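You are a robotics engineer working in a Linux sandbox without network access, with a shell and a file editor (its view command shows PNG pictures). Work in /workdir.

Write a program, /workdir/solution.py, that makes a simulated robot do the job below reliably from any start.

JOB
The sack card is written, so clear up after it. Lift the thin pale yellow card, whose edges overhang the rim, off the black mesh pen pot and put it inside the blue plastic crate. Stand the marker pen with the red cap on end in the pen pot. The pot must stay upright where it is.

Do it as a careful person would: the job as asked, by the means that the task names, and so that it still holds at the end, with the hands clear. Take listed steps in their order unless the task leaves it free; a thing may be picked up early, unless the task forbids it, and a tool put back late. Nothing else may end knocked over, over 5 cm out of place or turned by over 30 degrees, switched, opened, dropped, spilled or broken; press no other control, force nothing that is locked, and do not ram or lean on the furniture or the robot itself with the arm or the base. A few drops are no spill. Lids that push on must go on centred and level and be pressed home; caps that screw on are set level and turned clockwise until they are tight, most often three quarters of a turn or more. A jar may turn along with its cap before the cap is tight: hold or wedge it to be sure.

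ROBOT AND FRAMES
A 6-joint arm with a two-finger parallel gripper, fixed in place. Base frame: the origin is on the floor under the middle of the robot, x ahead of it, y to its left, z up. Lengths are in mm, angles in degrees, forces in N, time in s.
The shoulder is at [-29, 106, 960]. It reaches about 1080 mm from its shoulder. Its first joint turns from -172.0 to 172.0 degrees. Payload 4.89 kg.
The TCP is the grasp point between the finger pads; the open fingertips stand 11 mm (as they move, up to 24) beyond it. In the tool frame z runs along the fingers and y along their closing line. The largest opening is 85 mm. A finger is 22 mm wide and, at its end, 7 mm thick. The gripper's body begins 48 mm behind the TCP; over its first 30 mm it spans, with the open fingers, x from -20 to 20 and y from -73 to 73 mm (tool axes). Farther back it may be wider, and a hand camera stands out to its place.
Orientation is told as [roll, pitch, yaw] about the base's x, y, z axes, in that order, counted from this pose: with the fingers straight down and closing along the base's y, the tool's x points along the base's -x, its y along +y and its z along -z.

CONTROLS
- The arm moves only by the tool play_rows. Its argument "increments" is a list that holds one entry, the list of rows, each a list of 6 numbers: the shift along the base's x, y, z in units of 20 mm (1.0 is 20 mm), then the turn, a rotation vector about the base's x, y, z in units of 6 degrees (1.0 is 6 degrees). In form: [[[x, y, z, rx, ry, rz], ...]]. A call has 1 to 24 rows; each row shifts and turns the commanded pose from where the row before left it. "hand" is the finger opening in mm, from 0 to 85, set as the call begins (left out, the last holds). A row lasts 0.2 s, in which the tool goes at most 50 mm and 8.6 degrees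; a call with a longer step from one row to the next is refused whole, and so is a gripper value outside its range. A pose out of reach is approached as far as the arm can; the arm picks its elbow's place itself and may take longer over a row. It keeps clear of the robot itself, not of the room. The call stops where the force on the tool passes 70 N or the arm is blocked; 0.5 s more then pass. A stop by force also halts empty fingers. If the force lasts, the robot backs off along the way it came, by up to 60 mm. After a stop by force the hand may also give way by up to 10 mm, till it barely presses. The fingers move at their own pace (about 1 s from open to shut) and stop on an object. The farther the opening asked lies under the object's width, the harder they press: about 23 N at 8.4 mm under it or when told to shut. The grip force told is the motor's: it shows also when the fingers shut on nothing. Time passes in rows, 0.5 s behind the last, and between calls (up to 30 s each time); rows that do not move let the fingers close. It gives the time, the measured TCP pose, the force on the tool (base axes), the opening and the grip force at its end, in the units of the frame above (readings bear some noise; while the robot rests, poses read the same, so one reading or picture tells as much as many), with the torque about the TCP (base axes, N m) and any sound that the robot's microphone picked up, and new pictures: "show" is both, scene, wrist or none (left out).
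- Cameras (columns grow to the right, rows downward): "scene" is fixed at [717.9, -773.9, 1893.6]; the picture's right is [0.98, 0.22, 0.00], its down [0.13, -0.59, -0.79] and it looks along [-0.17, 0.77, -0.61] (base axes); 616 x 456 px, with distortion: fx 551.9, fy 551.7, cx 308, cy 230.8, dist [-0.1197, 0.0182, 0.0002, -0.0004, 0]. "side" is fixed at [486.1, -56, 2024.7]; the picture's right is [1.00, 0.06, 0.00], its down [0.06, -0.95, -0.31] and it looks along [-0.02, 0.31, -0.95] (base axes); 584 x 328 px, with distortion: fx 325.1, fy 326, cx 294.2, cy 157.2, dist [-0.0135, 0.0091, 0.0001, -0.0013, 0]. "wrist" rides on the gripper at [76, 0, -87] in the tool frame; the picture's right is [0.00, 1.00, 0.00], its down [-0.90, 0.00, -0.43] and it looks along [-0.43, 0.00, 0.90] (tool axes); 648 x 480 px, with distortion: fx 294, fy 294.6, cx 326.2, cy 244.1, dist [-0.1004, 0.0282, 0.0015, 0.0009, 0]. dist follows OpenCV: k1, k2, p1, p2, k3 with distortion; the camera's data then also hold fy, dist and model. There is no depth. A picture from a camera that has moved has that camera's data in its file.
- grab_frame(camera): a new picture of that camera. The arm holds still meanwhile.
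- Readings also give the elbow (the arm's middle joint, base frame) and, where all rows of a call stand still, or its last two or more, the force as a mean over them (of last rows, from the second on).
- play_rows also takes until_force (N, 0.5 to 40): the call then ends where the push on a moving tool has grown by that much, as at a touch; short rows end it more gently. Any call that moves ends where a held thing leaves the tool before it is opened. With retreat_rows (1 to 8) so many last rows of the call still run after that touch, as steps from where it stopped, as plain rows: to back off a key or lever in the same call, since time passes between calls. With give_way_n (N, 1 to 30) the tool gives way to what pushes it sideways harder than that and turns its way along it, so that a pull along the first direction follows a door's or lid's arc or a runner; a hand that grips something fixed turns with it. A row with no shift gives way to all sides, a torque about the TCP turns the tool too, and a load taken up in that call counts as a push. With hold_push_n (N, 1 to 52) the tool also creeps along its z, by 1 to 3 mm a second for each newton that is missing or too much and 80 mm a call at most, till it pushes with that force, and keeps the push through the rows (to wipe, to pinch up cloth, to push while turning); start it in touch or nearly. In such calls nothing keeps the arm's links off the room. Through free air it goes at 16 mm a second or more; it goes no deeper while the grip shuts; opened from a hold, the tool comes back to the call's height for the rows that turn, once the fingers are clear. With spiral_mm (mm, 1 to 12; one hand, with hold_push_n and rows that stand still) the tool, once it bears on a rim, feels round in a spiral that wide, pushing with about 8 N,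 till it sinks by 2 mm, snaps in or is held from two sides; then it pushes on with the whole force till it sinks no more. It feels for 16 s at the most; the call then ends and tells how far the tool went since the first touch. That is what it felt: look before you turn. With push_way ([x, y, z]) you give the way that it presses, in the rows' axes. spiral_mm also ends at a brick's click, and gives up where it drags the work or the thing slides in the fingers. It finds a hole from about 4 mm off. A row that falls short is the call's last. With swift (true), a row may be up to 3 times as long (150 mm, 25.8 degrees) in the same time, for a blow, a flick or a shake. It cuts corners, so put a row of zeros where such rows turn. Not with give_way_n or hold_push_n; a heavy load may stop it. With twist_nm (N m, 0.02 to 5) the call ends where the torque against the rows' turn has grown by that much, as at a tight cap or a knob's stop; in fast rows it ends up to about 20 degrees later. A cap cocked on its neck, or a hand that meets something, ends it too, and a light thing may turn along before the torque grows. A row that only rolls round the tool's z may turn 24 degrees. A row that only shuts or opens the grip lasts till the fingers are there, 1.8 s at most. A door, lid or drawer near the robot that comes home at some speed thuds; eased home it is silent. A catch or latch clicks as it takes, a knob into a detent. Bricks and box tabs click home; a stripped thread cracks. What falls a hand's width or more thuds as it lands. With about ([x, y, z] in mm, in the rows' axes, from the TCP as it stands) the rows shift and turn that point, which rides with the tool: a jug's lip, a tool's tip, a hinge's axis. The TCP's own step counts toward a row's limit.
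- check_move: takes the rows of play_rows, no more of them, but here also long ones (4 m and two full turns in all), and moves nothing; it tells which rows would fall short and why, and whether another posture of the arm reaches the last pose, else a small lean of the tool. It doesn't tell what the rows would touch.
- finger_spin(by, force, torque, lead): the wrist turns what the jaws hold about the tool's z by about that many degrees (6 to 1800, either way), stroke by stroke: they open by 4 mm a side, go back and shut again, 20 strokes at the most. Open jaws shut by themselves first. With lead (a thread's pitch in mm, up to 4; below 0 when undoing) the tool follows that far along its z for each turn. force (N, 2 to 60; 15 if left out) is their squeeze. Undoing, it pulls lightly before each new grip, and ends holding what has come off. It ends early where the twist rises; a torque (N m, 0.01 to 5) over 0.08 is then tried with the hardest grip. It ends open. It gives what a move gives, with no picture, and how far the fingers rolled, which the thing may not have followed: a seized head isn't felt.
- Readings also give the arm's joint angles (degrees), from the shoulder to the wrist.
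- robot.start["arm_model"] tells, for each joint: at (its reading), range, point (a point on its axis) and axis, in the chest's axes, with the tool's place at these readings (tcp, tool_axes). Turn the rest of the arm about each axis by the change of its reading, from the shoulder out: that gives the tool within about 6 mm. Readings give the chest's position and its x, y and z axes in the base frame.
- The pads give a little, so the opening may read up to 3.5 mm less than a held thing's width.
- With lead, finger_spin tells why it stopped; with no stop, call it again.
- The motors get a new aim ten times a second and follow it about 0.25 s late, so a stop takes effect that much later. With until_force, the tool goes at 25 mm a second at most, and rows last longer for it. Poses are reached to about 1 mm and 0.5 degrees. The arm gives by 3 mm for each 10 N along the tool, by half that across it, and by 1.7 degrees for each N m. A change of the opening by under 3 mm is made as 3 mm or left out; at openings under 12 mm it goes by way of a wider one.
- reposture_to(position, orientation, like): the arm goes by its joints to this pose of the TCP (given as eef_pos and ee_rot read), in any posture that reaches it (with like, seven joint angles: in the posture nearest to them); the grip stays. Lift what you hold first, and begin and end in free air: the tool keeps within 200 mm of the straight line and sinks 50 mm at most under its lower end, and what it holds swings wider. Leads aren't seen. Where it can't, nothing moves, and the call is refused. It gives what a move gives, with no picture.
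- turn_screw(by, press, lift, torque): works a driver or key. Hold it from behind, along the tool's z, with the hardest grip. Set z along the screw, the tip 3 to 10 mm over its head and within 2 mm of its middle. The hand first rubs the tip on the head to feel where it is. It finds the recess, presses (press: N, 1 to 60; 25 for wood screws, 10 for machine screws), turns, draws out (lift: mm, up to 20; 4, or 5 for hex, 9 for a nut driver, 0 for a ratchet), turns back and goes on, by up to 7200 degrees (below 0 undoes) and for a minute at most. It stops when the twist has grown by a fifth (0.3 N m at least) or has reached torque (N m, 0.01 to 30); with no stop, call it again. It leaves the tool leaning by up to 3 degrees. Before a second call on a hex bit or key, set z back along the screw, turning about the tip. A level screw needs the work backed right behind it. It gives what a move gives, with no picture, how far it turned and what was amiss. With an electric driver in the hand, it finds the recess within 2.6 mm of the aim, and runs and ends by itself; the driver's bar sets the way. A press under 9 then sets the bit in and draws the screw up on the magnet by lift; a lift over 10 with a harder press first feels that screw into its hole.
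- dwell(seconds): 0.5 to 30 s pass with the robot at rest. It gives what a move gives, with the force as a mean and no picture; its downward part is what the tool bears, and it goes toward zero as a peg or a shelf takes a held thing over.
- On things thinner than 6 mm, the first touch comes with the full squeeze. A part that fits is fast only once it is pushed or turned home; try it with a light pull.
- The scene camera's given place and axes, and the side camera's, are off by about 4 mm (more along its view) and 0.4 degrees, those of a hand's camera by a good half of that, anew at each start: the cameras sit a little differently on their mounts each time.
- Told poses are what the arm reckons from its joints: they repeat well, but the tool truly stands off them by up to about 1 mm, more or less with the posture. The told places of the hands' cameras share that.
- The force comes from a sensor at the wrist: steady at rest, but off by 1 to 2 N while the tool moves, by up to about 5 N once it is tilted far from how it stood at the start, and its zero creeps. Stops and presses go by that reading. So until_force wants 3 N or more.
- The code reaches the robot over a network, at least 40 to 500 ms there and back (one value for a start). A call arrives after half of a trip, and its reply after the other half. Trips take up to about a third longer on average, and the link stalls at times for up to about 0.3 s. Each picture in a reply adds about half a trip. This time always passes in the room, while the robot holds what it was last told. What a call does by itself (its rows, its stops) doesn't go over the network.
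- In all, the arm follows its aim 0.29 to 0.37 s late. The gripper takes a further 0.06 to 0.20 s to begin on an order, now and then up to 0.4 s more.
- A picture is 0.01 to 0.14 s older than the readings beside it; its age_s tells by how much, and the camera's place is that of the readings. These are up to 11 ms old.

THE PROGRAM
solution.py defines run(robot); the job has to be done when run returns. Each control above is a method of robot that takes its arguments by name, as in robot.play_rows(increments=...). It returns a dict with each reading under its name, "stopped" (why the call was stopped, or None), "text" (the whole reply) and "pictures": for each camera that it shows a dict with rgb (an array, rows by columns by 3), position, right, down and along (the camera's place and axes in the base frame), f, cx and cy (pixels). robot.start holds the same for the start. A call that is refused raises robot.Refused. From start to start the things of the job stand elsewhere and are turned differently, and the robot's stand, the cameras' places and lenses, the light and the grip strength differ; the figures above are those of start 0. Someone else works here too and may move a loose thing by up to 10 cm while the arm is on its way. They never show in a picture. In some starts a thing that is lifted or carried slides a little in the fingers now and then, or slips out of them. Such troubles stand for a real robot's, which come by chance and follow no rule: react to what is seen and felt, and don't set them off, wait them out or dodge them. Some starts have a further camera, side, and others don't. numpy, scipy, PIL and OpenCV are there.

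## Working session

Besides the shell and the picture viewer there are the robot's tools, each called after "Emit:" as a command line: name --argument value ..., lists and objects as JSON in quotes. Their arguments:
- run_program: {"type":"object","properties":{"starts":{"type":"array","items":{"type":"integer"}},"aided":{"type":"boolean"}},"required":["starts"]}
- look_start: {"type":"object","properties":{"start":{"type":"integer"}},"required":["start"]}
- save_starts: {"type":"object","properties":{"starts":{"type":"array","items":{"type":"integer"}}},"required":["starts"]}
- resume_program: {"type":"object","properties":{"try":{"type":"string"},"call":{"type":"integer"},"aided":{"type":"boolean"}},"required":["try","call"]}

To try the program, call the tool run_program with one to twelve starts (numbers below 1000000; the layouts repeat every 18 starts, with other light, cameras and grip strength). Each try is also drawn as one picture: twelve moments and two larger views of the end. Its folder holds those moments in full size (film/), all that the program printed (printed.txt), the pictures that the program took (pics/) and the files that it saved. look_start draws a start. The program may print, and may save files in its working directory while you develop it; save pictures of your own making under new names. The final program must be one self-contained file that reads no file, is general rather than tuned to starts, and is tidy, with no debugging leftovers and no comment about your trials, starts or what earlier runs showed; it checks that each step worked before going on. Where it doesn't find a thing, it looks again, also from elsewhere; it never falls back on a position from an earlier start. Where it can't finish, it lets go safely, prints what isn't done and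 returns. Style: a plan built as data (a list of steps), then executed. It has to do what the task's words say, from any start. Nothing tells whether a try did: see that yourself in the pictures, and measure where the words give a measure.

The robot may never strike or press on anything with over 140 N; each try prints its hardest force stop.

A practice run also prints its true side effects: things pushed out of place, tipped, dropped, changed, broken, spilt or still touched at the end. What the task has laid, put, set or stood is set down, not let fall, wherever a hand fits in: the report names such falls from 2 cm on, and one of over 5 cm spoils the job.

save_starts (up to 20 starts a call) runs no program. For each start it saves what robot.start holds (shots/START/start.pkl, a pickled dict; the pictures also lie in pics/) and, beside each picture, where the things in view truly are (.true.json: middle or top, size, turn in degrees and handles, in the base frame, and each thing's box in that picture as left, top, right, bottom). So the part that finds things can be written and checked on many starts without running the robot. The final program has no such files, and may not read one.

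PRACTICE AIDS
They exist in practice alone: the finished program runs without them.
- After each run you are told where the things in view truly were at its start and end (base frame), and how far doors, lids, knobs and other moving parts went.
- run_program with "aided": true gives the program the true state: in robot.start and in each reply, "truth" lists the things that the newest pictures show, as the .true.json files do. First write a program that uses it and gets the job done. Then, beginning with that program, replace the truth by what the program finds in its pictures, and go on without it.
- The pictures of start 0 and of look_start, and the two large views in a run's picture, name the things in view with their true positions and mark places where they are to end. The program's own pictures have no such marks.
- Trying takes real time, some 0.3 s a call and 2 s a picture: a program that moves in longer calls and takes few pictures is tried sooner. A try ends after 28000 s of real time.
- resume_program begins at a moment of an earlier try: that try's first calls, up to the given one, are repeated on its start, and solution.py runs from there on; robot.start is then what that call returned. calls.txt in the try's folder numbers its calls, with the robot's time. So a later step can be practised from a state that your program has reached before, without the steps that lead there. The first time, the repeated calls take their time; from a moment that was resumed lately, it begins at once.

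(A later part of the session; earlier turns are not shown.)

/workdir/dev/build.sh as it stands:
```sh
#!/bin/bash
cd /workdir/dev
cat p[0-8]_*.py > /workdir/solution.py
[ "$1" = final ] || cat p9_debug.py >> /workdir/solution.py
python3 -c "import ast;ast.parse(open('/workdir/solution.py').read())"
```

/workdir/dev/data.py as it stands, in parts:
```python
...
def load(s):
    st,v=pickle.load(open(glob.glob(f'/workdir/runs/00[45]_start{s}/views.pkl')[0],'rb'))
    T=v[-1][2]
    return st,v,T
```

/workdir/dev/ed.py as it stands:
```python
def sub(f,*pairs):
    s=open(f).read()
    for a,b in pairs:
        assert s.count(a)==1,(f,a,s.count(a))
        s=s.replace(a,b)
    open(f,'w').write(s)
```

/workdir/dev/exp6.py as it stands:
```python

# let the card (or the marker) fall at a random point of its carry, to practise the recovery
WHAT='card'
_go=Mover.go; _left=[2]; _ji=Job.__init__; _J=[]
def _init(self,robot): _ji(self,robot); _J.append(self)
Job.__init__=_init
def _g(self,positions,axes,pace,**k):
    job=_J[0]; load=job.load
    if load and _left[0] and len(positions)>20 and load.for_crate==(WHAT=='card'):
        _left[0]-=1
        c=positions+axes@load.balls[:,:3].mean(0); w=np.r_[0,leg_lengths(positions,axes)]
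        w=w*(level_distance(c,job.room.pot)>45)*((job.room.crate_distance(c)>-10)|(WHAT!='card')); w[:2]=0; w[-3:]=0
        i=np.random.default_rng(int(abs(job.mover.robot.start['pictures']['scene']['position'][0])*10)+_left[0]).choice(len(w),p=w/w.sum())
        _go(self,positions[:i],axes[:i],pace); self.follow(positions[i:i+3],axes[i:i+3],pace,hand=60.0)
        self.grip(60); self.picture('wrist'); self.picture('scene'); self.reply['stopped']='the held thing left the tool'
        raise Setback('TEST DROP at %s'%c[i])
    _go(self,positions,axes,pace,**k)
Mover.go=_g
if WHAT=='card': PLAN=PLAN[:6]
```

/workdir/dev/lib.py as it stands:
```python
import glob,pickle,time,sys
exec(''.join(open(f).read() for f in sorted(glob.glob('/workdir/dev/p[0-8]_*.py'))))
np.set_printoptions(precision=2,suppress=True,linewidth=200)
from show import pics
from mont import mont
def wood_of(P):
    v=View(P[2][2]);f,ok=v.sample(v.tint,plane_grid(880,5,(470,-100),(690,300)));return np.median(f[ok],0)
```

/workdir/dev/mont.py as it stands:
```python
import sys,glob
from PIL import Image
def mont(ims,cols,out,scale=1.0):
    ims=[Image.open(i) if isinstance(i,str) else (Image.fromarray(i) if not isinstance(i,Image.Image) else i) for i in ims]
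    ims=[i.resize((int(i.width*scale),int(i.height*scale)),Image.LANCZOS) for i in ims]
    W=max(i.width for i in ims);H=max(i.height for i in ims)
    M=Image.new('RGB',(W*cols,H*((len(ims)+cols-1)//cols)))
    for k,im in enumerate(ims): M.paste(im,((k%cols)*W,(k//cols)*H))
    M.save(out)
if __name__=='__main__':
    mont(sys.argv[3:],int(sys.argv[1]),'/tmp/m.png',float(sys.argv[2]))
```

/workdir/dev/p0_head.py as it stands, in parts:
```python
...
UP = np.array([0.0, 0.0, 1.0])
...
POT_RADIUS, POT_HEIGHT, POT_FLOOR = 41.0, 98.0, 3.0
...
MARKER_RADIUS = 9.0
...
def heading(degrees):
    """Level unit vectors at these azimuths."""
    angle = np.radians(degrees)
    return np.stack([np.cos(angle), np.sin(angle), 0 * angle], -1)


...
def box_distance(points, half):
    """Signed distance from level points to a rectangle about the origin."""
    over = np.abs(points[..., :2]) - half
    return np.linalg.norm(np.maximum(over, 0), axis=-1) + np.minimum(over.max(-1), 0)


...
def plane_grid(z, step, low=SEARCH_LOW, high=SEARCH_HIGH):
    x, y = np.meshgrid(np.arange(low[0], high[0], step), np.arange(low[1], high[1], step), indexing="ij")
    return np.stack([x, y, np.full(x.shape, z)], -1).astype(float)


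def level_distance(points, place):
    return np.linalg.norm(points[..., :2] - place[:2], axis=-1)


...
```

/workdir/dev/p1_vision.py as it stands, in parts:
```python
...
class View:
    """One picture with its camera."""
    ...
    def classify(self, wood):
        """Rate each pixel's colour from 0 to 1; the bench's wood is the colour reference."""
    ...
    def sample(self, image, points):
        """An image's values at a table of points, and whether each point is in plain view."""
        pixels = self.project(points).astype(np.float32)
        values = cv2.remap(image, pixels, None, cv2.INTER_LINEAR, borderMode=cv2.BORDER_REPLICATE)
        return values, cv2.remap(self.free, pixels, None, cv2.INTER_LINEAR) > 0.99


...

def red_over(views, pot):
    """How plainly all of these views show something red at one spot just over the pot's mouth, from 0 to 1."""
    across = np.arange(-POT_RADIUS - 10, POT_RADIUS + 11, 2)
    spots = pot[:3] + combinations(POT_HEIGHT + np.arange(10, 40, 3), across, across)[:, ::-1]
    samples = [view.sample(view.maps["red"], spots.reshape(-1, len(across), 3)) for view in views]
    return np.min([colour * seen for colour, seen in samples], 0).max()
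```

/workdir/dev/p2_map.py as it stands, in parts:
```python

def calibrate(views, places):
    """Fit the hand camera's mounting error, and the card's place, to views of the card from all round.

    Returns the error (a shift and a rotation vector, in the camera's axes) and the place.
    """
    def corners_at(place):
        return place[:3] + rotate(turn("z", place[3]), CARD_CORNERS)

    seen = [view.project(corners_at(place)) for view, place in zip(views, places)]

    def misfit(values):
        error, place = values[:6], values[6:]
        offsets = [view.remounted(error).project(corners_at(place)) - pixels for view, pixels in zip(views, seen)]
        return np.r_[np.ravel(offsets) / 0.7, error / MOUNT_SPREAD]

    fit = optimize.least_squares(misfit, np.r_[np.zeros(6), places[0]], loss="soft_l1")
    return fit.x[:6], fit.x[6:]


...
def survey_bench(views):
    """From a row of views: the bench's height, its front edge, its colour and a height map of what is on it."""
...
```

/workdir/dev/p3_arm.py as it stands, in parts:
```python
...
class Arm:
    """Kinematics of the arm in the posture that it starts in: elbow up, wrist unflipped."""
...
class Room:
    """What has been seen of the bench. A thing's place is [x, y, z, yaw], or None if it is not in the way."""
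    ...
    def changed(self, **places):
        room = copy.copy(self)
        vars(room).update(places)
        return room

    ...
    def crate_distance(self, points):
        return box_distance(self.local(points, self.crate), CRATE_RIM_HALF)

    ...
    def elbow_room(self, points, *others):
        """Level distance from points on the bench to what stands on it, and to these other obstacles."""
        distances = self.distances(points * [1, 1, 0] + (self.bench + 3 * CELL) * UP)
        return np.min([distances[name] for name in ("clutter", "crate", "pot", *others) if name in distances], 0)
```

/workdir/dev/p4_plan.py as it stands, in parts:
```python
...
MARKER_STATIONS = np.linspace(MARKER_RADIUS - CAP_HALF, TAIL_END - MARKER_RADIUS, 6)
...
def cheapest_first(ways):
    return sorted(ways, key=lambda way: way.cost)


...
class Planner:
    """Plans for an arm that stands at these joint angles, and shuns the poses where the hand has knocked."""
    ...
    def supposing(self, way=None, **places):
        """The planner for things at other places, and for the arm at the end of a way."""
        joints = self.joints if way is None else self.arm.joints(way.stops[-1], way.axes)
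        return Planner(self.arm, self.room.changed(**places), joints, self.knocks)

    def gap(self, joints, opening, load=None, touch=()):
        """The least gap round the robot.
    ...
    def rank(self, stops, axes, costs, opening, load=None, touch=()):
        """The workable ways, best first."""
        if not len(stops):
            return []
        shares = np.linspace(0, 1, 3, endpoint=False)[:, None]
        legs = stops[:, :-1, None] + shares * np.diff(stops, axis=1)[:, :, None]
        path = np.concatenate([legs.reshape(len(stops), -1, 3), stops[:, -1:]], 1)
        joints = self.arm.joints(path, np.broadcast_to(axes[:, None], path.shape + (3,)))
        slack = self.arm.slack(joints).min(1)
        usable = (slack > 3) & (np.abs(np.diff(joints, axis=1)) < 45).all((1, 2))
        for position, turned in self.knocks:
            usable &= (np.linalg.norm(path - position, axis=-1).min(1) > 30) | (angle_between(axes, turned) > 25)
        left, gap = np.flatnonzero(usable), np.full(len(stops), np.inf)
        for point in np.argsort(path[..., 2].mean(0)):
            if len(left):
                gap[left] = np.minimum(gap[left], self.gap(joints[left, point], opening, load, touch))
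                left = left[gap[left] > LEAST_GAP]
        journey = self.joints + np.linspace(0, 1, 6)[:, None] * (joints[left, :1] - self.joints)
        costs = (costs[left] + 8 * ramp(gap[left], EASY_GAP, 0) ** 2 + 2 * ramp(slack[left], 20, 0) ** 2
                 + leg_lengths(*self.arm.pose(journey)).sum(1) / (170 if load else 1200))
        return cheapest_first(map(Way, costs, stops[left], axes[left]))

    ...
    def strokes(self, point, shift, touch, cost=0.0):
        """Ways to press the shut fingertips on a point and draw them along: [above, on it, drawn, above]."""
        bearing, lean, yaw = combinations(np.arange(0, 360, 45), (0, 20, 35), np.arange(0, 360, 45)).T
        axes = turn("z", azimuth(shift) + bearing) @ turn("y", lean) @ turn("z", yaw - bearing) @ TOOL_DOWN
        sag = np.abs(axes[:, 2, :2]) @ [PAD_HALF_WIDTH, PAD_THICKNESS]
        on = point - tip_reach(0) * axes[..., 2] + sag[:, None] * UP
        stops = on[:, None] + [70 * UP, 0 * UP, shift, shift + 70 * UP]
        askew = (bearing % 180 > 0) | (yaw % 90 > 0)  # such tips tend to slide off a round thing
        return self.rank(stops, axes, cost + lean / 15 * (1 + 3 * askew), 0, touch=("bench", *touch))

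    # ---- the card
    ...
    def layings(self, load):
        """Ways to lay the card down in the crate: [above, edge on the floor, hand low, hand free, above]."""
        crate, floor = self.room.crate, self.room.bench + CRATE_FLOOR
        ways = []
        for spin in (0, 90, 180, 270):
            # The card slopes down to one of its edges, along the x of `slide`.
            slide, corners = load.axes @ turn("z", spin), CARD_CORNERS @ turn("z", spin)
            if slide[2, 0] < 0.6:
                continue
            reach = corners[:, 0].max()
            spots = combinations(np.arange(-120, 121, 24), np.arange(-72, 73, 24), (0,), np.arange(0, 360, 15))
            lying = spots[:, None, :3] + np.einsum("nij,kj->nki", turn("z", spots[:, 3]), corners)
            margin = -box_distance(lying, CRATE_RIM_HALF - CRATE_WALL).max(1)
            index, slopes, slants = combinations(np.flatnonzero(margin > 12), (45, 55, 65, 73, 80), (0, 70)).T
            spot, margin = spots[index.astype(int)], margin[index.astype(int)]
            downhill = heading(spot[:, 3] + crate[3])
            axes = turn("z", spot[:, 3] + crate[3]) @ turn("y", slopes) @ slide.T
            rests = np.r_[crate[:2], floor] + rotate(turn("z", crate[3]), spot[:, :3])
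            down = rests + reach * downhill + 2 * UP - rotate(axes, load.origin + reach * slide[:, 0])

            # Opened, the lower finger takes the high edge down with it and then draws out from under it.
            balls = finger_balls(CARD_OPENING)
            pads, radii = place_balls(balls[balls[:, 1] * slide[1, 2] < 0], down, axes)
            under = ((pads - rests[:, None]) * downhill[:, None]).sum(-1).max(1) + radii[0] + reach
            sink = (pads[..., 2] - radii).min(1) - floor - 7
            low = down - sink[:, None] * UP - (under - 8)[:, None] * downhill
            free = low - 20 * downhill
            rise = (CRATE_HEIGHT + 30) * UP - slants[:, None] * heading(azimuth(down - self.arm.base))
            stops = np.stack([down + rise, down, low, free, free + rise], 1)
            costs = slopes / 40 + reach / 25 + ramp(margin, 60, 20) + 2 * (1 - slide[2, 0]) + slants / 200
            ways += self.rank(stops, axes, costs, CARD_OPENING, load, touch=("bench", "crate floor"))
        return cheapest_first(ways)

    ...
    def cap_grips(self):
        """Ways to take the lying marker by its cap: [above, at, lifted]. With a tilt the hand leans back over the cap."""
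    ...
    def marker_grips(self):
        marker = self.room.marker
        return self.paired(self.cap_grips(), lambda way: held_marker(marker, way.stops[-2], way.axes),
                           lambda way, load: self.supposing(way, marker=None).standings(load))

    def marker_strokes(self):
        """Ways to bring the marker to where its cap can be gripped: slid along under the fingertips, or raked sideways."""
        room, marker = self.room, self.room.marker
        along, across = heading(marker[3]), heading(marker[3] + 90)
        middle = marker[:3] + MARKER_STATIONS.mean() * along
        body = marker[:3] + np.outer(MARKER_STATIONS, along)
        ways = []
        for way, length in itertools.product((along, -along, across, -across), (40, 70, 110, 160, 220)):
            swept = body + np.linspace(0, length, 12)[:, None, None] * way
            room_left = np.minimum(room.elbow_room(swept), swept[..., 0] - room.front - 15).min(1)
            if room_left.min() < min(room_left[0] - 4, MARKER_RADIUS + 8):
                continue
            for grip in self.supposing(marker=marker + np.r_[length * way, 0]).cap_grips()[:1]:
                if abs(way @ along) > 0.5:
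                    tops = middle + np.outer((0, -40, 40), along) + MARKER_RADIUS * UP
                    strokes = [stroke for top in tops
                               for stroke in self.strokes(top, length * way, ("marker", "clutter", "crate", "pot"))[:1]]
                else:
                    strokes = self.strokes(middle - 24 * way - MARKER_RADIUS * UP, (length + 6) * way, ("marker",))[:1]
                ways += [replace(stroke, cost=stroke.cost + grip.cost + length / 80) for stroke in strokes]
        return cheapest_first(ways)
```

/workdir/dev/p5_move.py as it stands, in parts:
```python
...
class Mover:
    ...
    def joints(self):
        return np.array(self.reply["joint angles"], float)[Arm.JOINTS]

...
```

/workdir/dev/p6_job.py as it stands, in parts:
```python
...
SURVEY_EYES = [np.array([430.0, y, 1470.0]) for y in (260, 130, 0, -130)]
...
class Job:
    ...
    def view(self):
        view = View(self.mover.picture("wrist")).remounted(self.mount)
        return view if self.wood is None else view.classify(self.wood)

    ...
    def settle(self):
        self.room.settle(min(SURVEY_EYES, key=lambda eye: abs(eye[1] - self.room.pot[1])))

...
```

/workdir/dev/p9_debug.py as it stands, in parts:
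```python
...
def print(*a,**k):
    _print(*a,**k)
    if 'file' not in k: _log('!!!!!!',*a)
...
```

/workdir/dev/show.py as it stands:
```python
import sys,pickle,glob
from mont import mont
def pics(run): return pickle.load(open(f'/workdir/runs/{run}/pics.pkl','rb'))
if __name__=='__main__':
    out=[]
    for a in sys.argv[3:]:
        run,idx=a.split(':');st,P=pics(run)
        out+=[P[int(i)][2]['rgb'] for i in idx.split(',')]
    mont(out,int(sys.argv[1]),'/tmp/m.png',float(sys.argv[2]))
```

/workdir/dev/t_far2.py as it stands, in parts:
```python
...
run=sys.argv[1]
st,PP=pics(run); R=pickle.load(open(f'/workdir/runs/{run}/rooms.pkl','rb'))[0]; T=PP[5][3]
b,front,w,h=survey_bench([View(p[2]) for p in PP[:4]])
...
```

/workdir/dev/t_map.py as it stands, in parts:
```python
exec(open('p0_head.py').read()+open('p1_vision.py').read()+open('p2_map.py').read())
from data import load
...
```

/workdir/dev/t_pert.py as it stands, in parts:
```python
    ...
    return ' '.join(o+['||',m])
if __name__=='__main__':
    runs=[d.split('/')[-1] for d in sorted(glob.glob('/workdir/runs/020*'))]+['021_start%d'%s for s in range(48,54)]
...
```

```bash
cd /workdir/dev; python3 - <<'EOF'
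from ed import sub
sub('p4_plan.py',
('''        """The workable ways, best first."""
''','''        """The workable ways, best first; a load is let go at the second stop."""
'''),
('''                gap[left] = np.minimum(gap[left], self.gap(joints[left, point], opening, load, touch))
''','''                carried = load if point <= len(shares) else None
                gap[left] = np.minimum(gap[left], self.gap(joints[left, point], opening, carried, touch))
'''),
('''        for spin in (0, 90, 180, 270):
''','''        for clearance, spin in itertools.product((7, 21, 35), (0, 90, 180, 270)):
'''),
('''            if slide[2, 0] < 0.6:
''','''            if slide[2, 0] < 0.6 or (clearance > 7 and len(ways) > 100):
'''),
('''.min(1) - floor - 7
''','''.min(1) - floor - clearance
'''),
('''costs = slopes / 40 + reach / 25 + ramp''','''costs = slopes / 40 + reach / 25 + clearance / 10 + ramp'''))
EOF
time python3 t_pert.py 3 020_start47 021_start50 020_start38 020_start40 021_start48 020_start41
```

```text
020_start47 | P16 c20 L5 (len684 out624 z1124 g42) | P11 c20 L13 (len774 out579 z1285 g39) | P17 c19 L4 (len679 out620 z1124 g42) || G5 c4
021_start50 | P29 c16 L17 (len844 out263 z1152 g50) | P28 c16 L44 (len740 out647 z1329 g46) | P28 c16 L21 (len839 out260 z1153 g51) || G5 c5
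020_start38 | P41 c14 L227 (len463 out402 z1167 g32) | P43 c14 L193 (len442 out413 z1171 g32) | P42 c14 L115 (len475 out357 z1122 g36) || G2 c7
020_start40 | P48 c13 L172 (len616 out293 z1246 g43) | P46 c13 L202 (len639 out398 z1255 g51) | P52 c13 L190 (len607 out294 z1243 g43) || G8 c5
021_start48 | P33 c13 L108 (len549 out354 z1176 g76) | P36 c13 L118 (len594 out434 z1153 g47) | P36 c13 L159 (len540 out350 z1181 g87) || G6 c5
020_start41 | P28 c11 L1447 (len547 out175 z1184 g14) | P30 c11 L1394 (len550 out185 z1185 g14) | P30 c11 L1391 (len543 out164 z1182 g12) || G9 c7
real	3m55.210s
user	7m4.466s
sys	0m0.734s
```

```bash
cd /workdir/dev; ./build.sh; sed "s/^WHAT='card'/WHAT='marker'/; s/_left=\[2\]/_left=[3]/; s/(level_distance(c,job.room.pot)>45)/(level_distance(c,job.room.pot)>25)/" exp6.py >> ../solution.py
```

```text
(no output)
```

Emit:
run_program --starts '[49,51,59,65,68,57]' --aided true

```text
start 49: the program ran to its end; ended at 953 s after 480 calls; force stops 0; side effects: none; picture: runs/022_start49/film.png
truly, at the start (base frame, mm): sack card middle [618.0, 133.0, 978.0], turned 91.0 degrees; plastic crate middle [610.0, 652.0, 965.0], turned 117.0 degrees; marker pen middle [507.0, 275.0, 889.0], turned -6.0 degrees; pen pot middle [618.0, 133.0, 929.0], turned 91.0 degrees; label roll middle [498.0, -60.0, 932.0], turned 0.0 degrees; label roll middle [548.0, -170.0, 932.0], turned 0.0 degrees; cardboard box front flap middle [692.0, 150.0, 1087.0], turned to 6.0 degrees (shut -90.0, open 60.0)
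truly, at the end (base frame, mm): sack card middle [645.0, 611.0, 892.0], turned 66.0 degrees; plastic crate middle [610.0, 652.0, 965.0], turned 117.0 degrees; marker pen middle [631.0, 128.0, 948.0], turned -10.0 degrees; pen pot middle [618.0, 133.0, 929.0], turned 91.0 degrees; cardboard box front flap middle [692.0, 150.0, 1087.0], turned to 6.0 degrees (shut -90.0, open 60.0); cardboard box left flap middle [778.0, 267.0, 1083.0], turned to 7.0 degrees (shut -90.0, open 60.0); cardboard box right flap middle [778.0, 34.0, 1083.0], turned to 5.0 degrees (shut -90.0, open 60.0); cardboard box back flap middle [863.0, 150.0, 1088.0], turned to 4.0 degrees (shut -90.0, open 60.0); label roll middle [498.0, -60.0, 932.0], turned 0.0 degrees; cardboard box middle [778.0, 150.0, 961.0], turned -90.0 degrees; label roll middle [548.0, -170.0, 932.0], turned 0.0 degrees
truly, parts that move: cardboard box front flap turns from -90 (shut) to 60 (open) degrees: 6 at the start, 6 to 6 on the way, 6 at the end; cardboard box left flap turns from -90 (shut) to 60 (open) degrees: 7 at the start, 7 to 7 on the way, 7 at the end; cardboard box right flap turns from -90 (shut) to 60 (open) degrees: 5 at the start, 5 to 5 on the way, 5 at the end; cardboard box back flap turns from -90 (shut) to 60 (open) degrees: 4 at the start, 4 to 4 on the way, 4 at the end; spray bottle trigger turns from 0 (shut) to 20 (open) degrees: -0 at the start, -0 to -0 on the way, -0 at the end; left supplies bench drawer slides from 0 (shut) to 385 (open) mm: 0 at the start, 0 to 0 on the way, 0 at the end; right supplies bench drawer slides from 0 (shut) to 385 (open) mm: 0 at the start, 0 to 0 on the way, 0 at the end
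stand the marker on the pot's floor: TEST DROP at [ 567.9  260.8 1030.3]
stand the marker on the pot's floor: TEST DROP at [ 585.8  268.9 1018.7]
stand the marker on the pot's floor: TEST DROP at [ 574.9  254.4 1026.7]
make sure that the cap can be reached: the marker does not follow the fingers
Done: put the card inside the crate
Done: stand the marker in the pot

start 51: the program ran to its end; ended at 419 s after 215 calls; force stops 0; side effects: none; picture: runs/022_start51/film.png
truly, at the start (base frame, mm): sack card middle [484.0, 142.0, 978.0], turned 66.0 degrees; plastic crate middle [567.0, 551.0, 965.0], turned -121.0 degrees; marker pen middle [596.0, 62.0, 889.0], turned -116.0 degrees; pen pot middle [484.0, 142.0, 929.0], turned 66.0 degrees
truly, at the end (base frame, mm): sack card middle [570.0, 492.0, 892.0], turned 54.0 degrees; plastic crate middle [567.0, 551.0, 965.0], turned -121.0 degrees; marker pen middle [499.0, 136.0, 950.0], turned -23.0 degrees; pen pot middle [484.0, 142.0, 929.0], turned 66.0 degrees; cardboard box front flap middle [692.0, 150.0, 1087.0], turned to 6.0 degrees (shut -90.0, open 60.0); cardboard box left flap middle [778.0, 267.0, 1083.0], turned to 7.0 degrees (shut -90.0, open 60.0); cardboard box right flap middle [778.0, 34.0, 1083.0], turned to 5.0 degrees (shut -90.0, open 60.0); label roll middle [498.0, -187.0, 932.0], turned 0.0 degrees
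truly, parts that move: cardboard box front flap turns from -90 (shut) to 60 (open) degrees: 6 at the start, 6 to 6 on the way, 6 at the end; cardboard box left flap turns from -90 (shut) to 60 (open) degrees: 7 at the start, 7 to 7 on the way, 7 at the end; cardboard box right flap turns from -90 (shut) to 60 (open) degrees: 5 at the start, 5 to 5 on the way, 5 at the end; cardboard box back flap turns from -90 (shut) to 60 (open) degrees: 4 at the start, 4 to 4 on the way, 4 at the end; spray bottle trigger turns from 0 (shut) to 20 (open) degrees: -0 at the start, -0 to -0 on the way, -0 at the end
stand the marker on the pot's floor: TEST DROP at [ 587.3   55.7 1030.2]
stand the marker on the pot's floor: TEST DROP at [591.6 -20.1 995.9]
stand the marker on the pot's floor: TEST DROP at [ 548.8   93.1 1079.7]
Done: put the card inside the crate
Done: stand the marker in the pot

start 59: the program ran to its end; ended at 408 s after 236 calls; force stops 0; side effects: none; picture: runs/022_start59/film.png
truly, at the start (base frame, mm): sack card middle [626.0, 191.0, 978.0], turned -119.0 degrees; plastic crate middle [529.0, 566.0, 965.0], turned 71.0 degrees; marker pen middle [511.0, 218.0, 889.0], turned -86.0 degrees; pen pot middle [626.0, 191.0, 929.0], turned -119.0 degrees; cardboard box front flap middle [692.0, 150.0, 1087.0], turned to 6.0 degrees (shut -90.0, open 60.0); cardboard box right flap middle [778.0, 34.0, 1083.0], turned to 5.0 degrees (shut -90.0, open 60.0); label roll middle [573.0, -100.0, 932.0], turned 0.0 degrees; label roll middle [623.0, -210.0, 932.0], turned 0.0 degrees; cardboard box left flap middle [778.0, 267.0, 1083.0], turned to 7.0 degrees (shut -90.0, open 60.0)
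truly, at the end (base frame, mm): sack card middle [551.0, 520.0, 892.0], turned -107.0 degrees; plastic crate middle [529.0, 566.0, 965.0], turned 71.0 degrees; marker pen middle [646.0, 182.0, 951.0], turned -100.0 degrees; pen pot middle [626.0, 191.0, 929.0], turned -119.0 degrees; cardboard box front flap middle [692.0, 150.0, 1087.0], turned to 6.0 degrees (shut -90.0, open 60.0); cardboard box left flap middle [778.0, 267.0, 1083.0], turned to 7.0 degrees (shut -90.0, open 60.0); cardboard box right flap middle [778.0, 34.0, 1083.0], turned to 5.0 degrees (shut -90.0, open 60.0); cardboard box back flap middle [863.0, 150.0, 1088.0], turned to 4.0 degrees (shut -90.0, open 60.0); cardboard box middle [778.0, 150.0, 961.0], turned -90.0 degrees; label roll middle [573.0, -100.0, 932.0], turned 0.0 degrees
truly, parts that move: cardboard box front flap turns from -90 (shut) to 60 (open) degrees: 6 at the start, 6 to 6 on the way, 6 at the end; cardboard box right flap turns from -90 (shut) to 60 (open) degrees: 5 at the start, 5 to 5 on the way, 5 at the end; cardboard box left flap turns from -90 (shut) to 60 (open) degrees: 7 at the start, 7 to 7 on the way, 7 at the end; cardboard box back flap turns from -90 (shut) to 60 (open) degrees: 4 at the start, 4 to 4 on the way, 4 at the end; spray bottle trigger turns from 0 (shut) to 20 (open) degrees: -0 at the start, -0 to -0 on the way, -0 at the end; right supplies bench drawer slides from 0 (shut) to 385 (open) mm: 0 at the start, 0 to 0 on the way, 0 at the end
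lay the card down: stopped in row 8: the held thing left the tool; the commanded pose is now the measured one
grip the marker and lift it: stopped in row 5: the held thing left the tool; the commanded pose is now the measured one
stand the marker on the pot's floor: TEST DROP at [474.5 125.6 999.2]
stand the marker on the pot's floor: TEST DROP at [ 498.4  173.4 1061.7]
stand the marker on the pot's floor: TEST DROP at [559.4 141.7 999.2]
stand the marker on the pot's floor: stopped in row 6: the held thing left the tool; the commanded pose is now the measured one
Done: put the card inside the crate
Done: stand the marker in the pot

start 65: the program ran to its end; ended at 367 s after 222 calls; force stops 0; side effects: none; picture: runs/022_start65/film.png
truly, at the start (base frame, mm): sack card middle [614.0, 29.0, 978.0], turned 106.0 degrees; plastic crate middle [808.0, 664.0, 965.0], turned -12.0 degrees; marker pen middle [458.0, 61.0, 889.0], turned 84.0 degrees; pen pot middle [614.0, 29.0, 929.0], turned 106.0 degrees
truly, at the end (base frame, mm): sack card middle [808.0, 656.0, 892.0], turned 102.0 degrees; plastic crate middle [808.0, 664.0, 965.0], turned -12.0 degrees; marker pen middle [616.0, 26.0, 951.0], turned 58.0 degrees; pen pot middle [614.0, 29.0, 929.0], turned 106.0 degrees; cardboard box front flap middle [742.0, 100.0, 1087.0], turned to 6.0 degrees (shut -90.0, open 60.0); cardboard box right flap middle [828.0, -16.0, 1083.0], turned to 5.0 degrees (shut -90.0, open 60.0); cardboard box left flap middle [828.0, 217.0, 1083.0], turned to 7.0 degrees (shut -90.0, open 60.0); label roll middle [499.0, -150.0, 932.0], turned 0.0 degrees; cardboard box middle [828.0, 100.0, 961.0], turned -90.0 degrees; cardboard box back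 flap middle [913.0, 100.0, 1088.0], turned to 4.0 degrees (shut -90.0, open 60.0); label roll middle [549.0, -260.0, 932.0], turned 0.0 degrees
truly, parts that move: cardboard box front flap turns from -90 (shut) to 60 (open) degrees: 6 at the start, 6 to 6 on the way, 6 at the end; cardboard box left flap turns from -90 (shut) to 60 (open) degrees: 7 at the start, 7 to 7 on the way, 7 at the end; cardboard box right flap turns from -90 (shut) to 60 (open) degrees: 5 at the start, 5 to 5 on the way, 5 at the end; cardboard box back flap turns from -90 (shut) to 60 (open) degrees: 4 at the start, 4 to 4 on the way, 4 at the end; spray bottle trigger turns from 0 (shut) to 20 (open) degrees: -0 at the start, -0 to -0 on the way, -0 at the end; light switch rocker turns from -7 (shut) to 7 (open) degrees: 7 at the start, 7 to 7 on the way, 7 at the end
grip the marker and lift it: the marker is not between the fingers
stand the marker on the pot's floor: TEST DROP at [ 568.7  163.8 1142.8]
stand the marker on the pot's floor: TEST DROP at [ 624.   209.8 1117.6]
stand the marker on the pot's floor: TEST DROP at [ 604.5  260.6 1131.5]
Done: put the card inside the crate
Done: stand the marker in the pot

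start 68: the program ran to its end; ended at 523 s after 265 calls; force stops 0; side effects: none; picture: runs/022_start68/film.png
truly, at the start (base frame, mm): sack card middle [549.0, 372.0, 978.0], turned 178.0 degrees; plastic crate middle [774.0, 669.0, 965.0], turned -6.0 degrees; marker pen middle [612.0, 179.0, 889.0], turned -54.0 degrees; pen pot middle [549.0, 372.0, 929.0], turned 178.0 degrees; label roll middle [598.0, -72.0, 932.0], turned 0.0 degrees
truly, at the end (base frame, mm): sack card middle [784.0, 672.0, 892.0], turned 88.0 degrees; plastic crate middle [774.0, 669.0, 965.0], turned -6.0 degrees; marker pen middle [541.0, 368.0, 951.0], turned -80.0 degrees; pen pot middle [549.0, 372.0, 929.0], turned 178.0 degrees
truly, parts that move: cardboard box front flap turns from -90 (shut) to 60 (open) degrees: 6 at the start, 6 to 6 on the way, 6 at the end; cardboard box left flap turns from -90 (shut) to 60 (open) degrees: 7 at the start, 7 to 7 on the way, 7 at the end; cardboard box right flap turns from -90 (shut) to 60 (open) degrees: 5 at the start, 5 to 5 on the way, 5 at the end; cardboard box back flap turns from -90 (shut) to 60 (open) degrees: 4 at the start, 4 to 4 on the way, 4 at the end
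grip the marker and lift it: stopped in row 9: the held thing left the tool; the commanded pose is now the measured one
stand the marker on the pot's floor: TEST DROP at [ 591.3  307.9 1087.8]
stand the marker on the pot's floor: TEST DROP at [ 707.6  383.  1029.6]
stand the marker on the pot's floor: TEST DROP at [ 659.4  366.3 1087.7]
grip the marker and lift it: stopped in row 6: the held thing left the tool; the commanded pose is now the measured one
Done: put the card inside the crate
Done: stand the marker in the pot

start 57: the program ran to its end; ended at 288 s after 149 calls; force stops 0; side effects: marker was dropped, not set down; picture: runs/022_start57/film.png
truly, at the start (base frame, mm): sack card middle [600.0, 234.0, 978.0], turned -87.0 degrees; plastic crate middle [609.0, 653.0, 965.0], turned -162.0 degrees; marker pen middle [688.0, 5.0, 889.0], turned 81.0 degrees; pen pot middle [600.0, 234.0, 929.0], turned -87.0 degrees; cardboard box front flap middle [742.0, 100.0, 1087.0], turned to 6.0 degrees (shut -90.0, open 60.0); label roll middle [613.0, -150.0, 932.0], turned 0.0 degrees; cardboard box right flap middle [828.0, -16.0, 1083.0], turned to 5.0 degrees (shut -90.0, open 60.0)
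truly, at the end (base frame, mm): sack card middle [645.0, 657.0, 892.0], turned -80.0 degrees; plastic crate middle [609.0, 653.0, 965.0], turned -162.0 degrees; marker pen middle [648.0, 204.0, 947.0], turned 45.0 degrees; pen pot middle [600.0, 234.0, 929.0], turned -87.0 degrees; cardboard box front flap middle [742.0, 100.0, 1087.0], turned to 6.0 degrees (shut -90.0, open 60.0); cardboard box left flap middle [828.0, 217.0, 1083.0], turned to 7.0 degrees (shut -90.0, open 60.0); cardboard box middle [828.0, 100.0, 961.0], turned -90.0 degrees
truly, parts that move: cardboard box front flap turns from -90 (shut) to 60 (open) degrees: 6 at the start, 6 to 6 on the way, 6 at the end; cardboard box right flap turns from -90 (shut) to 60 (open) degrees: 5 at the start, 5 to 5 on the way, 5 at the end; cardboard box left flap turns from -90 (shut) to 60 (open) degrees: 7 at the start, 7 to 7 on the way, 7 at the end; cardboard box back flap turns from -90 (shut) to 60 (open) degrees: 4 at the start, 4 to 4 on the way, 4 at the end; left supplies bench drawer slides from 0 (shut) to 385 (open) mm: 0 at the start, 0 to 0 on the way, 0 at the end; spray bottle trigger turns from 0 (shut) to 20 (open) degrees: -0 at the start, -0 to -0 on the way, -0 at the end; right supplies bench drawer slides from 0 (shut) to 385 (open) mm: 0 at the start, 0 to 0 on the way, 0 at the end
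stand the marker on the pot's floor: TEST DROP at [ 626.6   16.3 1015.8]
stand the marker on the pot's floor: TEST DROP at [ 640.1  203.5 1120.6]
Done: put the card inside the crate
Done: stand the marker in the pot
```

```bash
cd /workdir/dev; grep -E "pic .*marker_in_pot|red_over" ../runs/022_start57/log.txt | cut -c1-60; grep -E "find marker 1|way get at|hold_push|TEST" ../runs/022_start49/log.txt | sed -E "s/ +/ /g; s/'//g; s/free_marker.*\] *\} //; s/score.*//; s/ w 0.0.*//; s/way get at the marker//" | cut -c1-60 | paste -sd'|' | cut -c1-2600; n=$(grep -E "pic .*marker_in_pot" ../runs/022_start57/log.txt | awk '{print $2}' | paste -sd,); python3 show.py 2 0.8 022_start57:$n
```

```text
      pic 47 wrist find_marker:1385/marker_in_pot:1297
      pic 48 wrist find_marker:1385/marker_in_pot:1297
      CHECK red_over 1.0 
 find marker 1 [550.3 271.7 888.5 173.6] |!!!!!! stand the marker on the pots floor: TEST DROP at [ 56| find marker 1 [702.5 281.4 888.5 189.9] |  #0 of 9 cost 5.1 az 9 dip 69| 193.2 [534.8 251.4 906.7]| 197.4 [453.9 237.9 906.4]| find marker 1 None 0.0s| find marker 1 [699.3 282.7 888.5 190.1] |  #0 of 9 cost 5.4 az 10 dip 70| 222.7 [568.7 259.3 911.7]| 226.8 [491.7 245.5 906.6]| find marker 1 None 0.0s| find marker 1 [696.1 282.6 888.5 190.7] |  #0 of 9 cost 5.3 az 10 dip 70| 251.7 [565.7 257.2 914.7]| 255.8 [489.4 243.1 906.5]| find marker 1 None 0.0s| find marker 1 [691.8 280.5 888.5 190.1] |  #0 of 9 cost 4.8 az 0 dip 90| 279.6 [530.2 251.9 910.3]| 283.8 [451.2 237.7 904.1]| find marker 1 [668.3 276.5 888.5 190.3] |  #0 of 15 cost 2.6 az 0 dip 90| 302.5 [506.7 247.4 905.1]| 306.8 [428.2 233.1 904.1]| find marker 1 None 0.0s| find marker 1 [663.4 273.9 888.5 189.1] |  #0 of 12 cost 3.8 az 0 dip 90| 331.4 [473. 243.7 904.2]| find marker 1 [641.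 268.4 888.5 187.7] |!!!!!! stand the marker on the pots floor: TEST DROP at [ 58| find marker 1 [661.8 277.8 888.5 187.1] |  #0 of 12 cost 2.6 az 0 dip 90| 398.6 [469.5 254. 920.8]| find marker 1 [557.5 265.8 888.5 187.3] |!!!!!! stand the marker on the pots floor: TEST DROP at [ 57| find marker 1 [726.6 288.1 888.5 190.7] |  #0 of 6 cost 4.9 az 10 dip 69| 466.6 [528.7 250.4 906.5]| 471.8 [419.7 229.5 906.5]| find marker 1 None 0.0s| find marker 1 [722.3 287.1 888.5 190.9] |  #0 of 6 cost 5.4 az 10 dip 70| 497.9 [523. 248.8 906.5]| 503.1 [415.9 227.7 906.5]| find marker 1 None 0.0s| find marker 1 [720.3 286.5 888.5 190.7] |  #0 of 6 cost 5.4 az 10 dip 70| 529.2 [521.4 248.5 906.8]| 534.4 [412.6 227.7 906.5]| find marker 1 None 0.0s| find marker 1 [716.2 289.2 888.5 192.5] |  #0 of 9 cost 5.3 az 12 dip 70| 560.3 [518.7 244.3 906.5]| 565.5 [409.1 220. 906.5]| find marker 1 None 0.0s| find marker 1 [713.5 287.5 888.5 191.3] |  #0 of 12 cost 5.3 az 11 dip 70| 591.7 [516.2 249. 906.5]| 596.9 [406.3 226.7 906.5]| find marker 1 None 0.0s| find marker 1 [708.7 287.6 888.5 191.7] |  #0 of 12 cost 5.1 az 11 dip 70| 623.1 [510.5 245.6 906.5]| 628.2 [401.7 224.6 906.4]| find marker 1 None 0.0s| find marker 1 [706.4 288.5 888.5 192.6] |  #0 of 9 cost 6.0 az 12 dip 69| 654.3 [509.2 243.9 906.7]| find marker 1 [704.2 286.9 888.5 192.1] |  #0 of 9 cost 5.1 az 12 dip 69| 672.5 [536.3 250.3 906.5]| 676.7 [456.8 233.5 906.7]| find marker 1 None 0.0s| find marker 1 [702.7 286.6 888.5 192.6] |  #0 of 9 cost 5.9 az 12 dip 70| 702.0 [536.2 249.9 906.7]| 706.1 [455. 232.3 906.7]| find marker 1 None 0.0s| find marker 1 [699.7 284.3 888
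```

View /tmp/m.png

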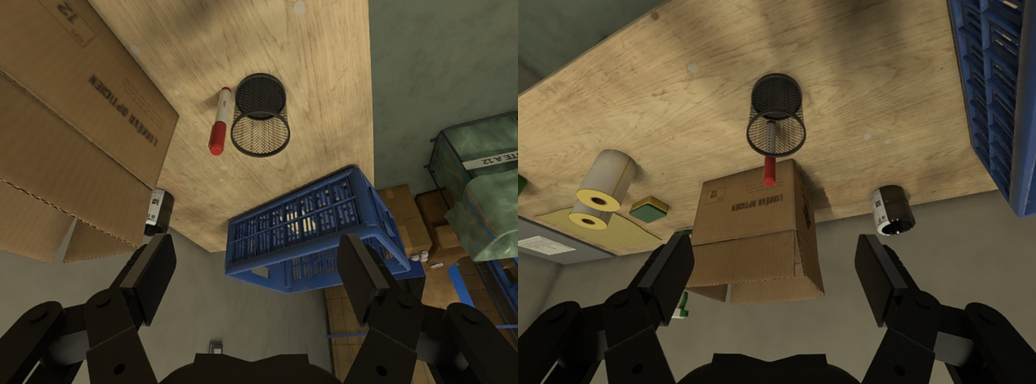

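```bash
cd /workdir/dev; python3 - <<'EOF'
from ed import sub
s=open('p1_vision.py').read()
a=s.index('def red_over'); b=s.index('def calibrate')
s=s[:a]+'''def red_over(views, pot):
    """How plainly all of these views show something red at one spot in the pot's mouth, from 0 to 1."""
    mouth = plane_grid(POT_HEIGHT + 4, 2, [-POT_RADIUS] * 2, [POT_RADIUS] * 2) + pot[:3]
    samples = [view.sample(view.maps["red"], mouth) for view in views]
    return np.min([colour * seen for colour, seen in samples], 0)[level_distance(mouth, pot) < POT_RADIUS - 7].max()


'''+s[b:]
open('p1_vision.py','w').write(s)
s=open('p4_plan.py').read()
a=s.index('    def marker_strokes')
s=s[:a]+'''    def marker_strokes(self):
        """Ways to push the marker, from an end or from a side, towards a place where its cap can be gripped."""
        room, marker = self.room, self.room.marker
        body = marker[:3] + np.outer(MARKER_STATIONS, heading(marker[3]))
        ways = []
        for bearing, length in itertools.product((0, 90, 180, 270), (40, 70, 110, 160, 220)):
            ahead, side = heading(marker[3] + bearing), heading(marker[3] + bearing + 90)
            swept = body + np.linspace(0, length, 12)[:, None, None] * ahead
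            room_left = np.minimum(room.elbow_room(swept), swept[..., 0] - room.front - 15)
            if room_left.min() < min(room_left[0].min() - 4, MARKER_RADIUS + 8):
                continue
            start = body.mean(0) - (np.ptp(body @ ahead) / 2 + MARKER_RADIUS + 15) * ahead - MARKER_RADIUS * UP

            # Pushing along a wall, the fingertips keep to the open side and may graze it.
            right, left = np.minimum(room.elbow_room(start + np.outer((-25, 25), side)), 30)
            start += np.clip((left - right) / 2, -8, 8) * side
            touch = ("marker",) if bearing % 180 else ("marker", "clutter", "crate")
            for stroke in self.strokes(start, (length + 6) * ahead, touch)[:1]:
                grips = self.supposing(marker=marker + np.r_[length * ahead, 0]).cap_grips()
                sequel = grips[0].cost if grips else 40 - room_left[-1].mean() / 4
                ways.append(replace(stroke, cost=stroke.cost + sequel + length / 80))
        return cheapest_first(ways)
'''
open('p4_plan.py','w').write(s)
sub('p4_plan.py',
('''        askew = (bearing % 180 > 0) | (yaw % 90 > 0)  # such tips tend to slide off a round thing
        return self.rank(stops, axes, cost + lean / 15 * (1 + 3 * askew), 0, touch=("bench", *touch))
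''','''        return self.rank(stops, axes, cost + lean / 15 + 2 * (yaw % 90 > 0), 0, touch=("bench", *touch))
'''))
EOF
cat > t_red.py <<'EOF'
from lib import *
import re
for d in sorted(glob.glob('/workdir/runs/02[012]*')):
    run=d.split('/')[-1]; st,P=pics(run); RR=pickle.load(open(d+'/rooms.pkl','rb')); wood=wood_of(P)
    S=[p for p in P if 'marker_in_pot' in p[0]]; o=[]
    for a,b in zip(S[::2],S[1::2]):
        m=b[3]['marker pen']; inside=level_distance(m,b[3]['pen pot'])<35 and m[2]>930
        o.append('%s%.1f'%('+' if inside else '-',red_over([View(x[2]).classify(wood) for x in(a,b)],RR[-1]['pot'])))
    print(run[4:],*o,end=' | ')
EOF
python3 t_red.py
cat > t_free.py <<'EOF'
from lib import *
from multiprocessing import Pool
def one(run):
    st,PP=pics(run); R=pickle.load(open(f'/workdir/runs/{run}/rooms.pkl','rb'))[1]; T=dict(PP[-1][3])
    S=[p for p in PP if p[0].startswith('find_marker') and 'survey' in p[0] and p[1]=='wrist'][:4]
    b,front,w,h=survey_bench([View(p[2]) for p in S])
    room=Room(b,front,h).changed(**{n:R[n] for n in('pot','crate','marker')}); room.settle(min(SURVEY_EYES,key=lambda e:abs(e[1]-room.pot[1])))
    rng=np.random.default_rng(int(run.split('start')[1])); out=[]; m0=R['marker'].copy()
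    bx=front+310; by=T.get('cardboard box front flap',[0,100])[1]; rolls=[v for k,v in T.items() if 'label' in k]
    while len(out)<int(sys.argv[1]):
        s=rng.uniform(0.2,1.1); mid=np.r_[(m0[:2]+44*heading(m0[3])[:2])*(1-s)+room.pot[:2]*s+rng.normal(0,70,2),b+9]; yaw=rng.uniform(0,360)
        m=np.r_[mid-44.5*heading(yaw),yaw]; body=m[:3]+np.outer(np.linspace(-14,103,12),heading(yaw))
        d=min((level_distance(body,room.pot)-41).min(),room.crate_distance(body).min()+5,box_distance(body-[bx+86,by,0],np.array([86,117])).min(),*[level_distance(body,r).min()-40 for r in rolls])
        if d<9 or body[:,0].mean()<front+10: continue
        room.marker=m; P=Planner(Arm(st),room,np.array([10,10,80,88,90,-10.])); k=0; first=m.copy()
        while not P.marker_grips():
            W=P.marker_strokes(); k+=1
            if not W or k>5: k='X%d(%d,%d,%d d%d)'%(k,*first[:2],first[3],d); break
            sh=W[0].stops[2]-W[0].stops[1]; room.marker=room.marker+np.r_[sh*(1-6/np.linalg.norm(sh)),0]
        out.append(k)
    return run+' pot %s box %d,%d: '%(room.pot[:2].round(),bx,by)+' '.join(map(str,out))
if __name__=='__main__':
    with Pool(2) as p:
        for r in p.imap(one,sys.argv[2:]): print(r,flush=True)
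EOF
echo; time python3 t_free.py 20 020_start37 020_start39 020_start41 020_start44 020_start46 020_start47 021_start49 021_start53 020_start42 020_start36
```

```text
start36 +1.0 | start37 +1.0 | start38 +1.0 | start39 +1.0 | start40 +1.0 | start41 +1.0 | start42 +1.0 | start43 +1.0 | start44 +1.0 | start45 +1.0 | start46 +1.0 | start47 +1.0 | start48 -0.0 -0.0 -0.0 -0.0 | start49 +1.0 | start50 +1.0 | start51 +1.0 | start52 +1.0 | start53 +1.0 | start55 +1.0 | start59 | start49 +1.0 | start51 +1.0 | start57 -1.0 | start59 +1.0 | start65 +1.0 | start68 +1.0 | 
020_start37 pot [581. -15.] box 742,100: 0 0 0 0 0 0 0 0 0 0 0 0 0 0 0 0 0 0 0 X1(696,-63,256 d17)
020_start39 pot [597. 234.] box 738,100: 0 0 0 1 0 0 0 0 0 0 0 0 0 0 0 0 1 0 0 0
020_start41 pot [625. 189.] box 688,100: 0 0 0 1 1 0 1 0 1 0 0 0 X1(686,249,127 d20) 0 0 X1(654,76,277 d22) 0 1 0 0
020_start44 pot [527. 286.] box 690,100: 0 0 1 0 0 0 1 0 0 X1(695,296,171 d30) 1 0 1 0 1 0 0 0 0 0
020_start46 pot [571. 200.] box 690,100: 0 0 0 1 0 1 0 0 0 0 0 0 0 1 0 1 0 0 0 0
020_start47 pot [614.  28.] box 742,100: 1 0 0 0 0 1 0 0 0 0 0 0 0 0 0 0 0 0 1 0
021_start49 pot [617. 133.] box 696,100: 0 1 0 X1(738,333,244 d23) 0 1 0 1 0 0 0 1 1 1 0 0 0 0 1 0
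021_start53 pot [623. -64.] box 740,100: 0 0 0 0 0 0 0 0 0 1 0 0 1 0 0 0 1 0 1 0
020_start42 pot [442. 453.] box 692,100: 0 0 0 0 0 0 0 1 0 0 0 0 0 0 0 0 0 0 0 0
020_start36 pot [539. 238.] box 738,100: 0 0 1 0 0 0 0 0 0 0 1 0 0 0 0 0 0 1 0 0Traceback (most recent call last):
  File "<stdin>", line 3, in <module>
ValueError: substring not found

real	0m40.334s
user	1m16.862s
sys	0m0.691s
```

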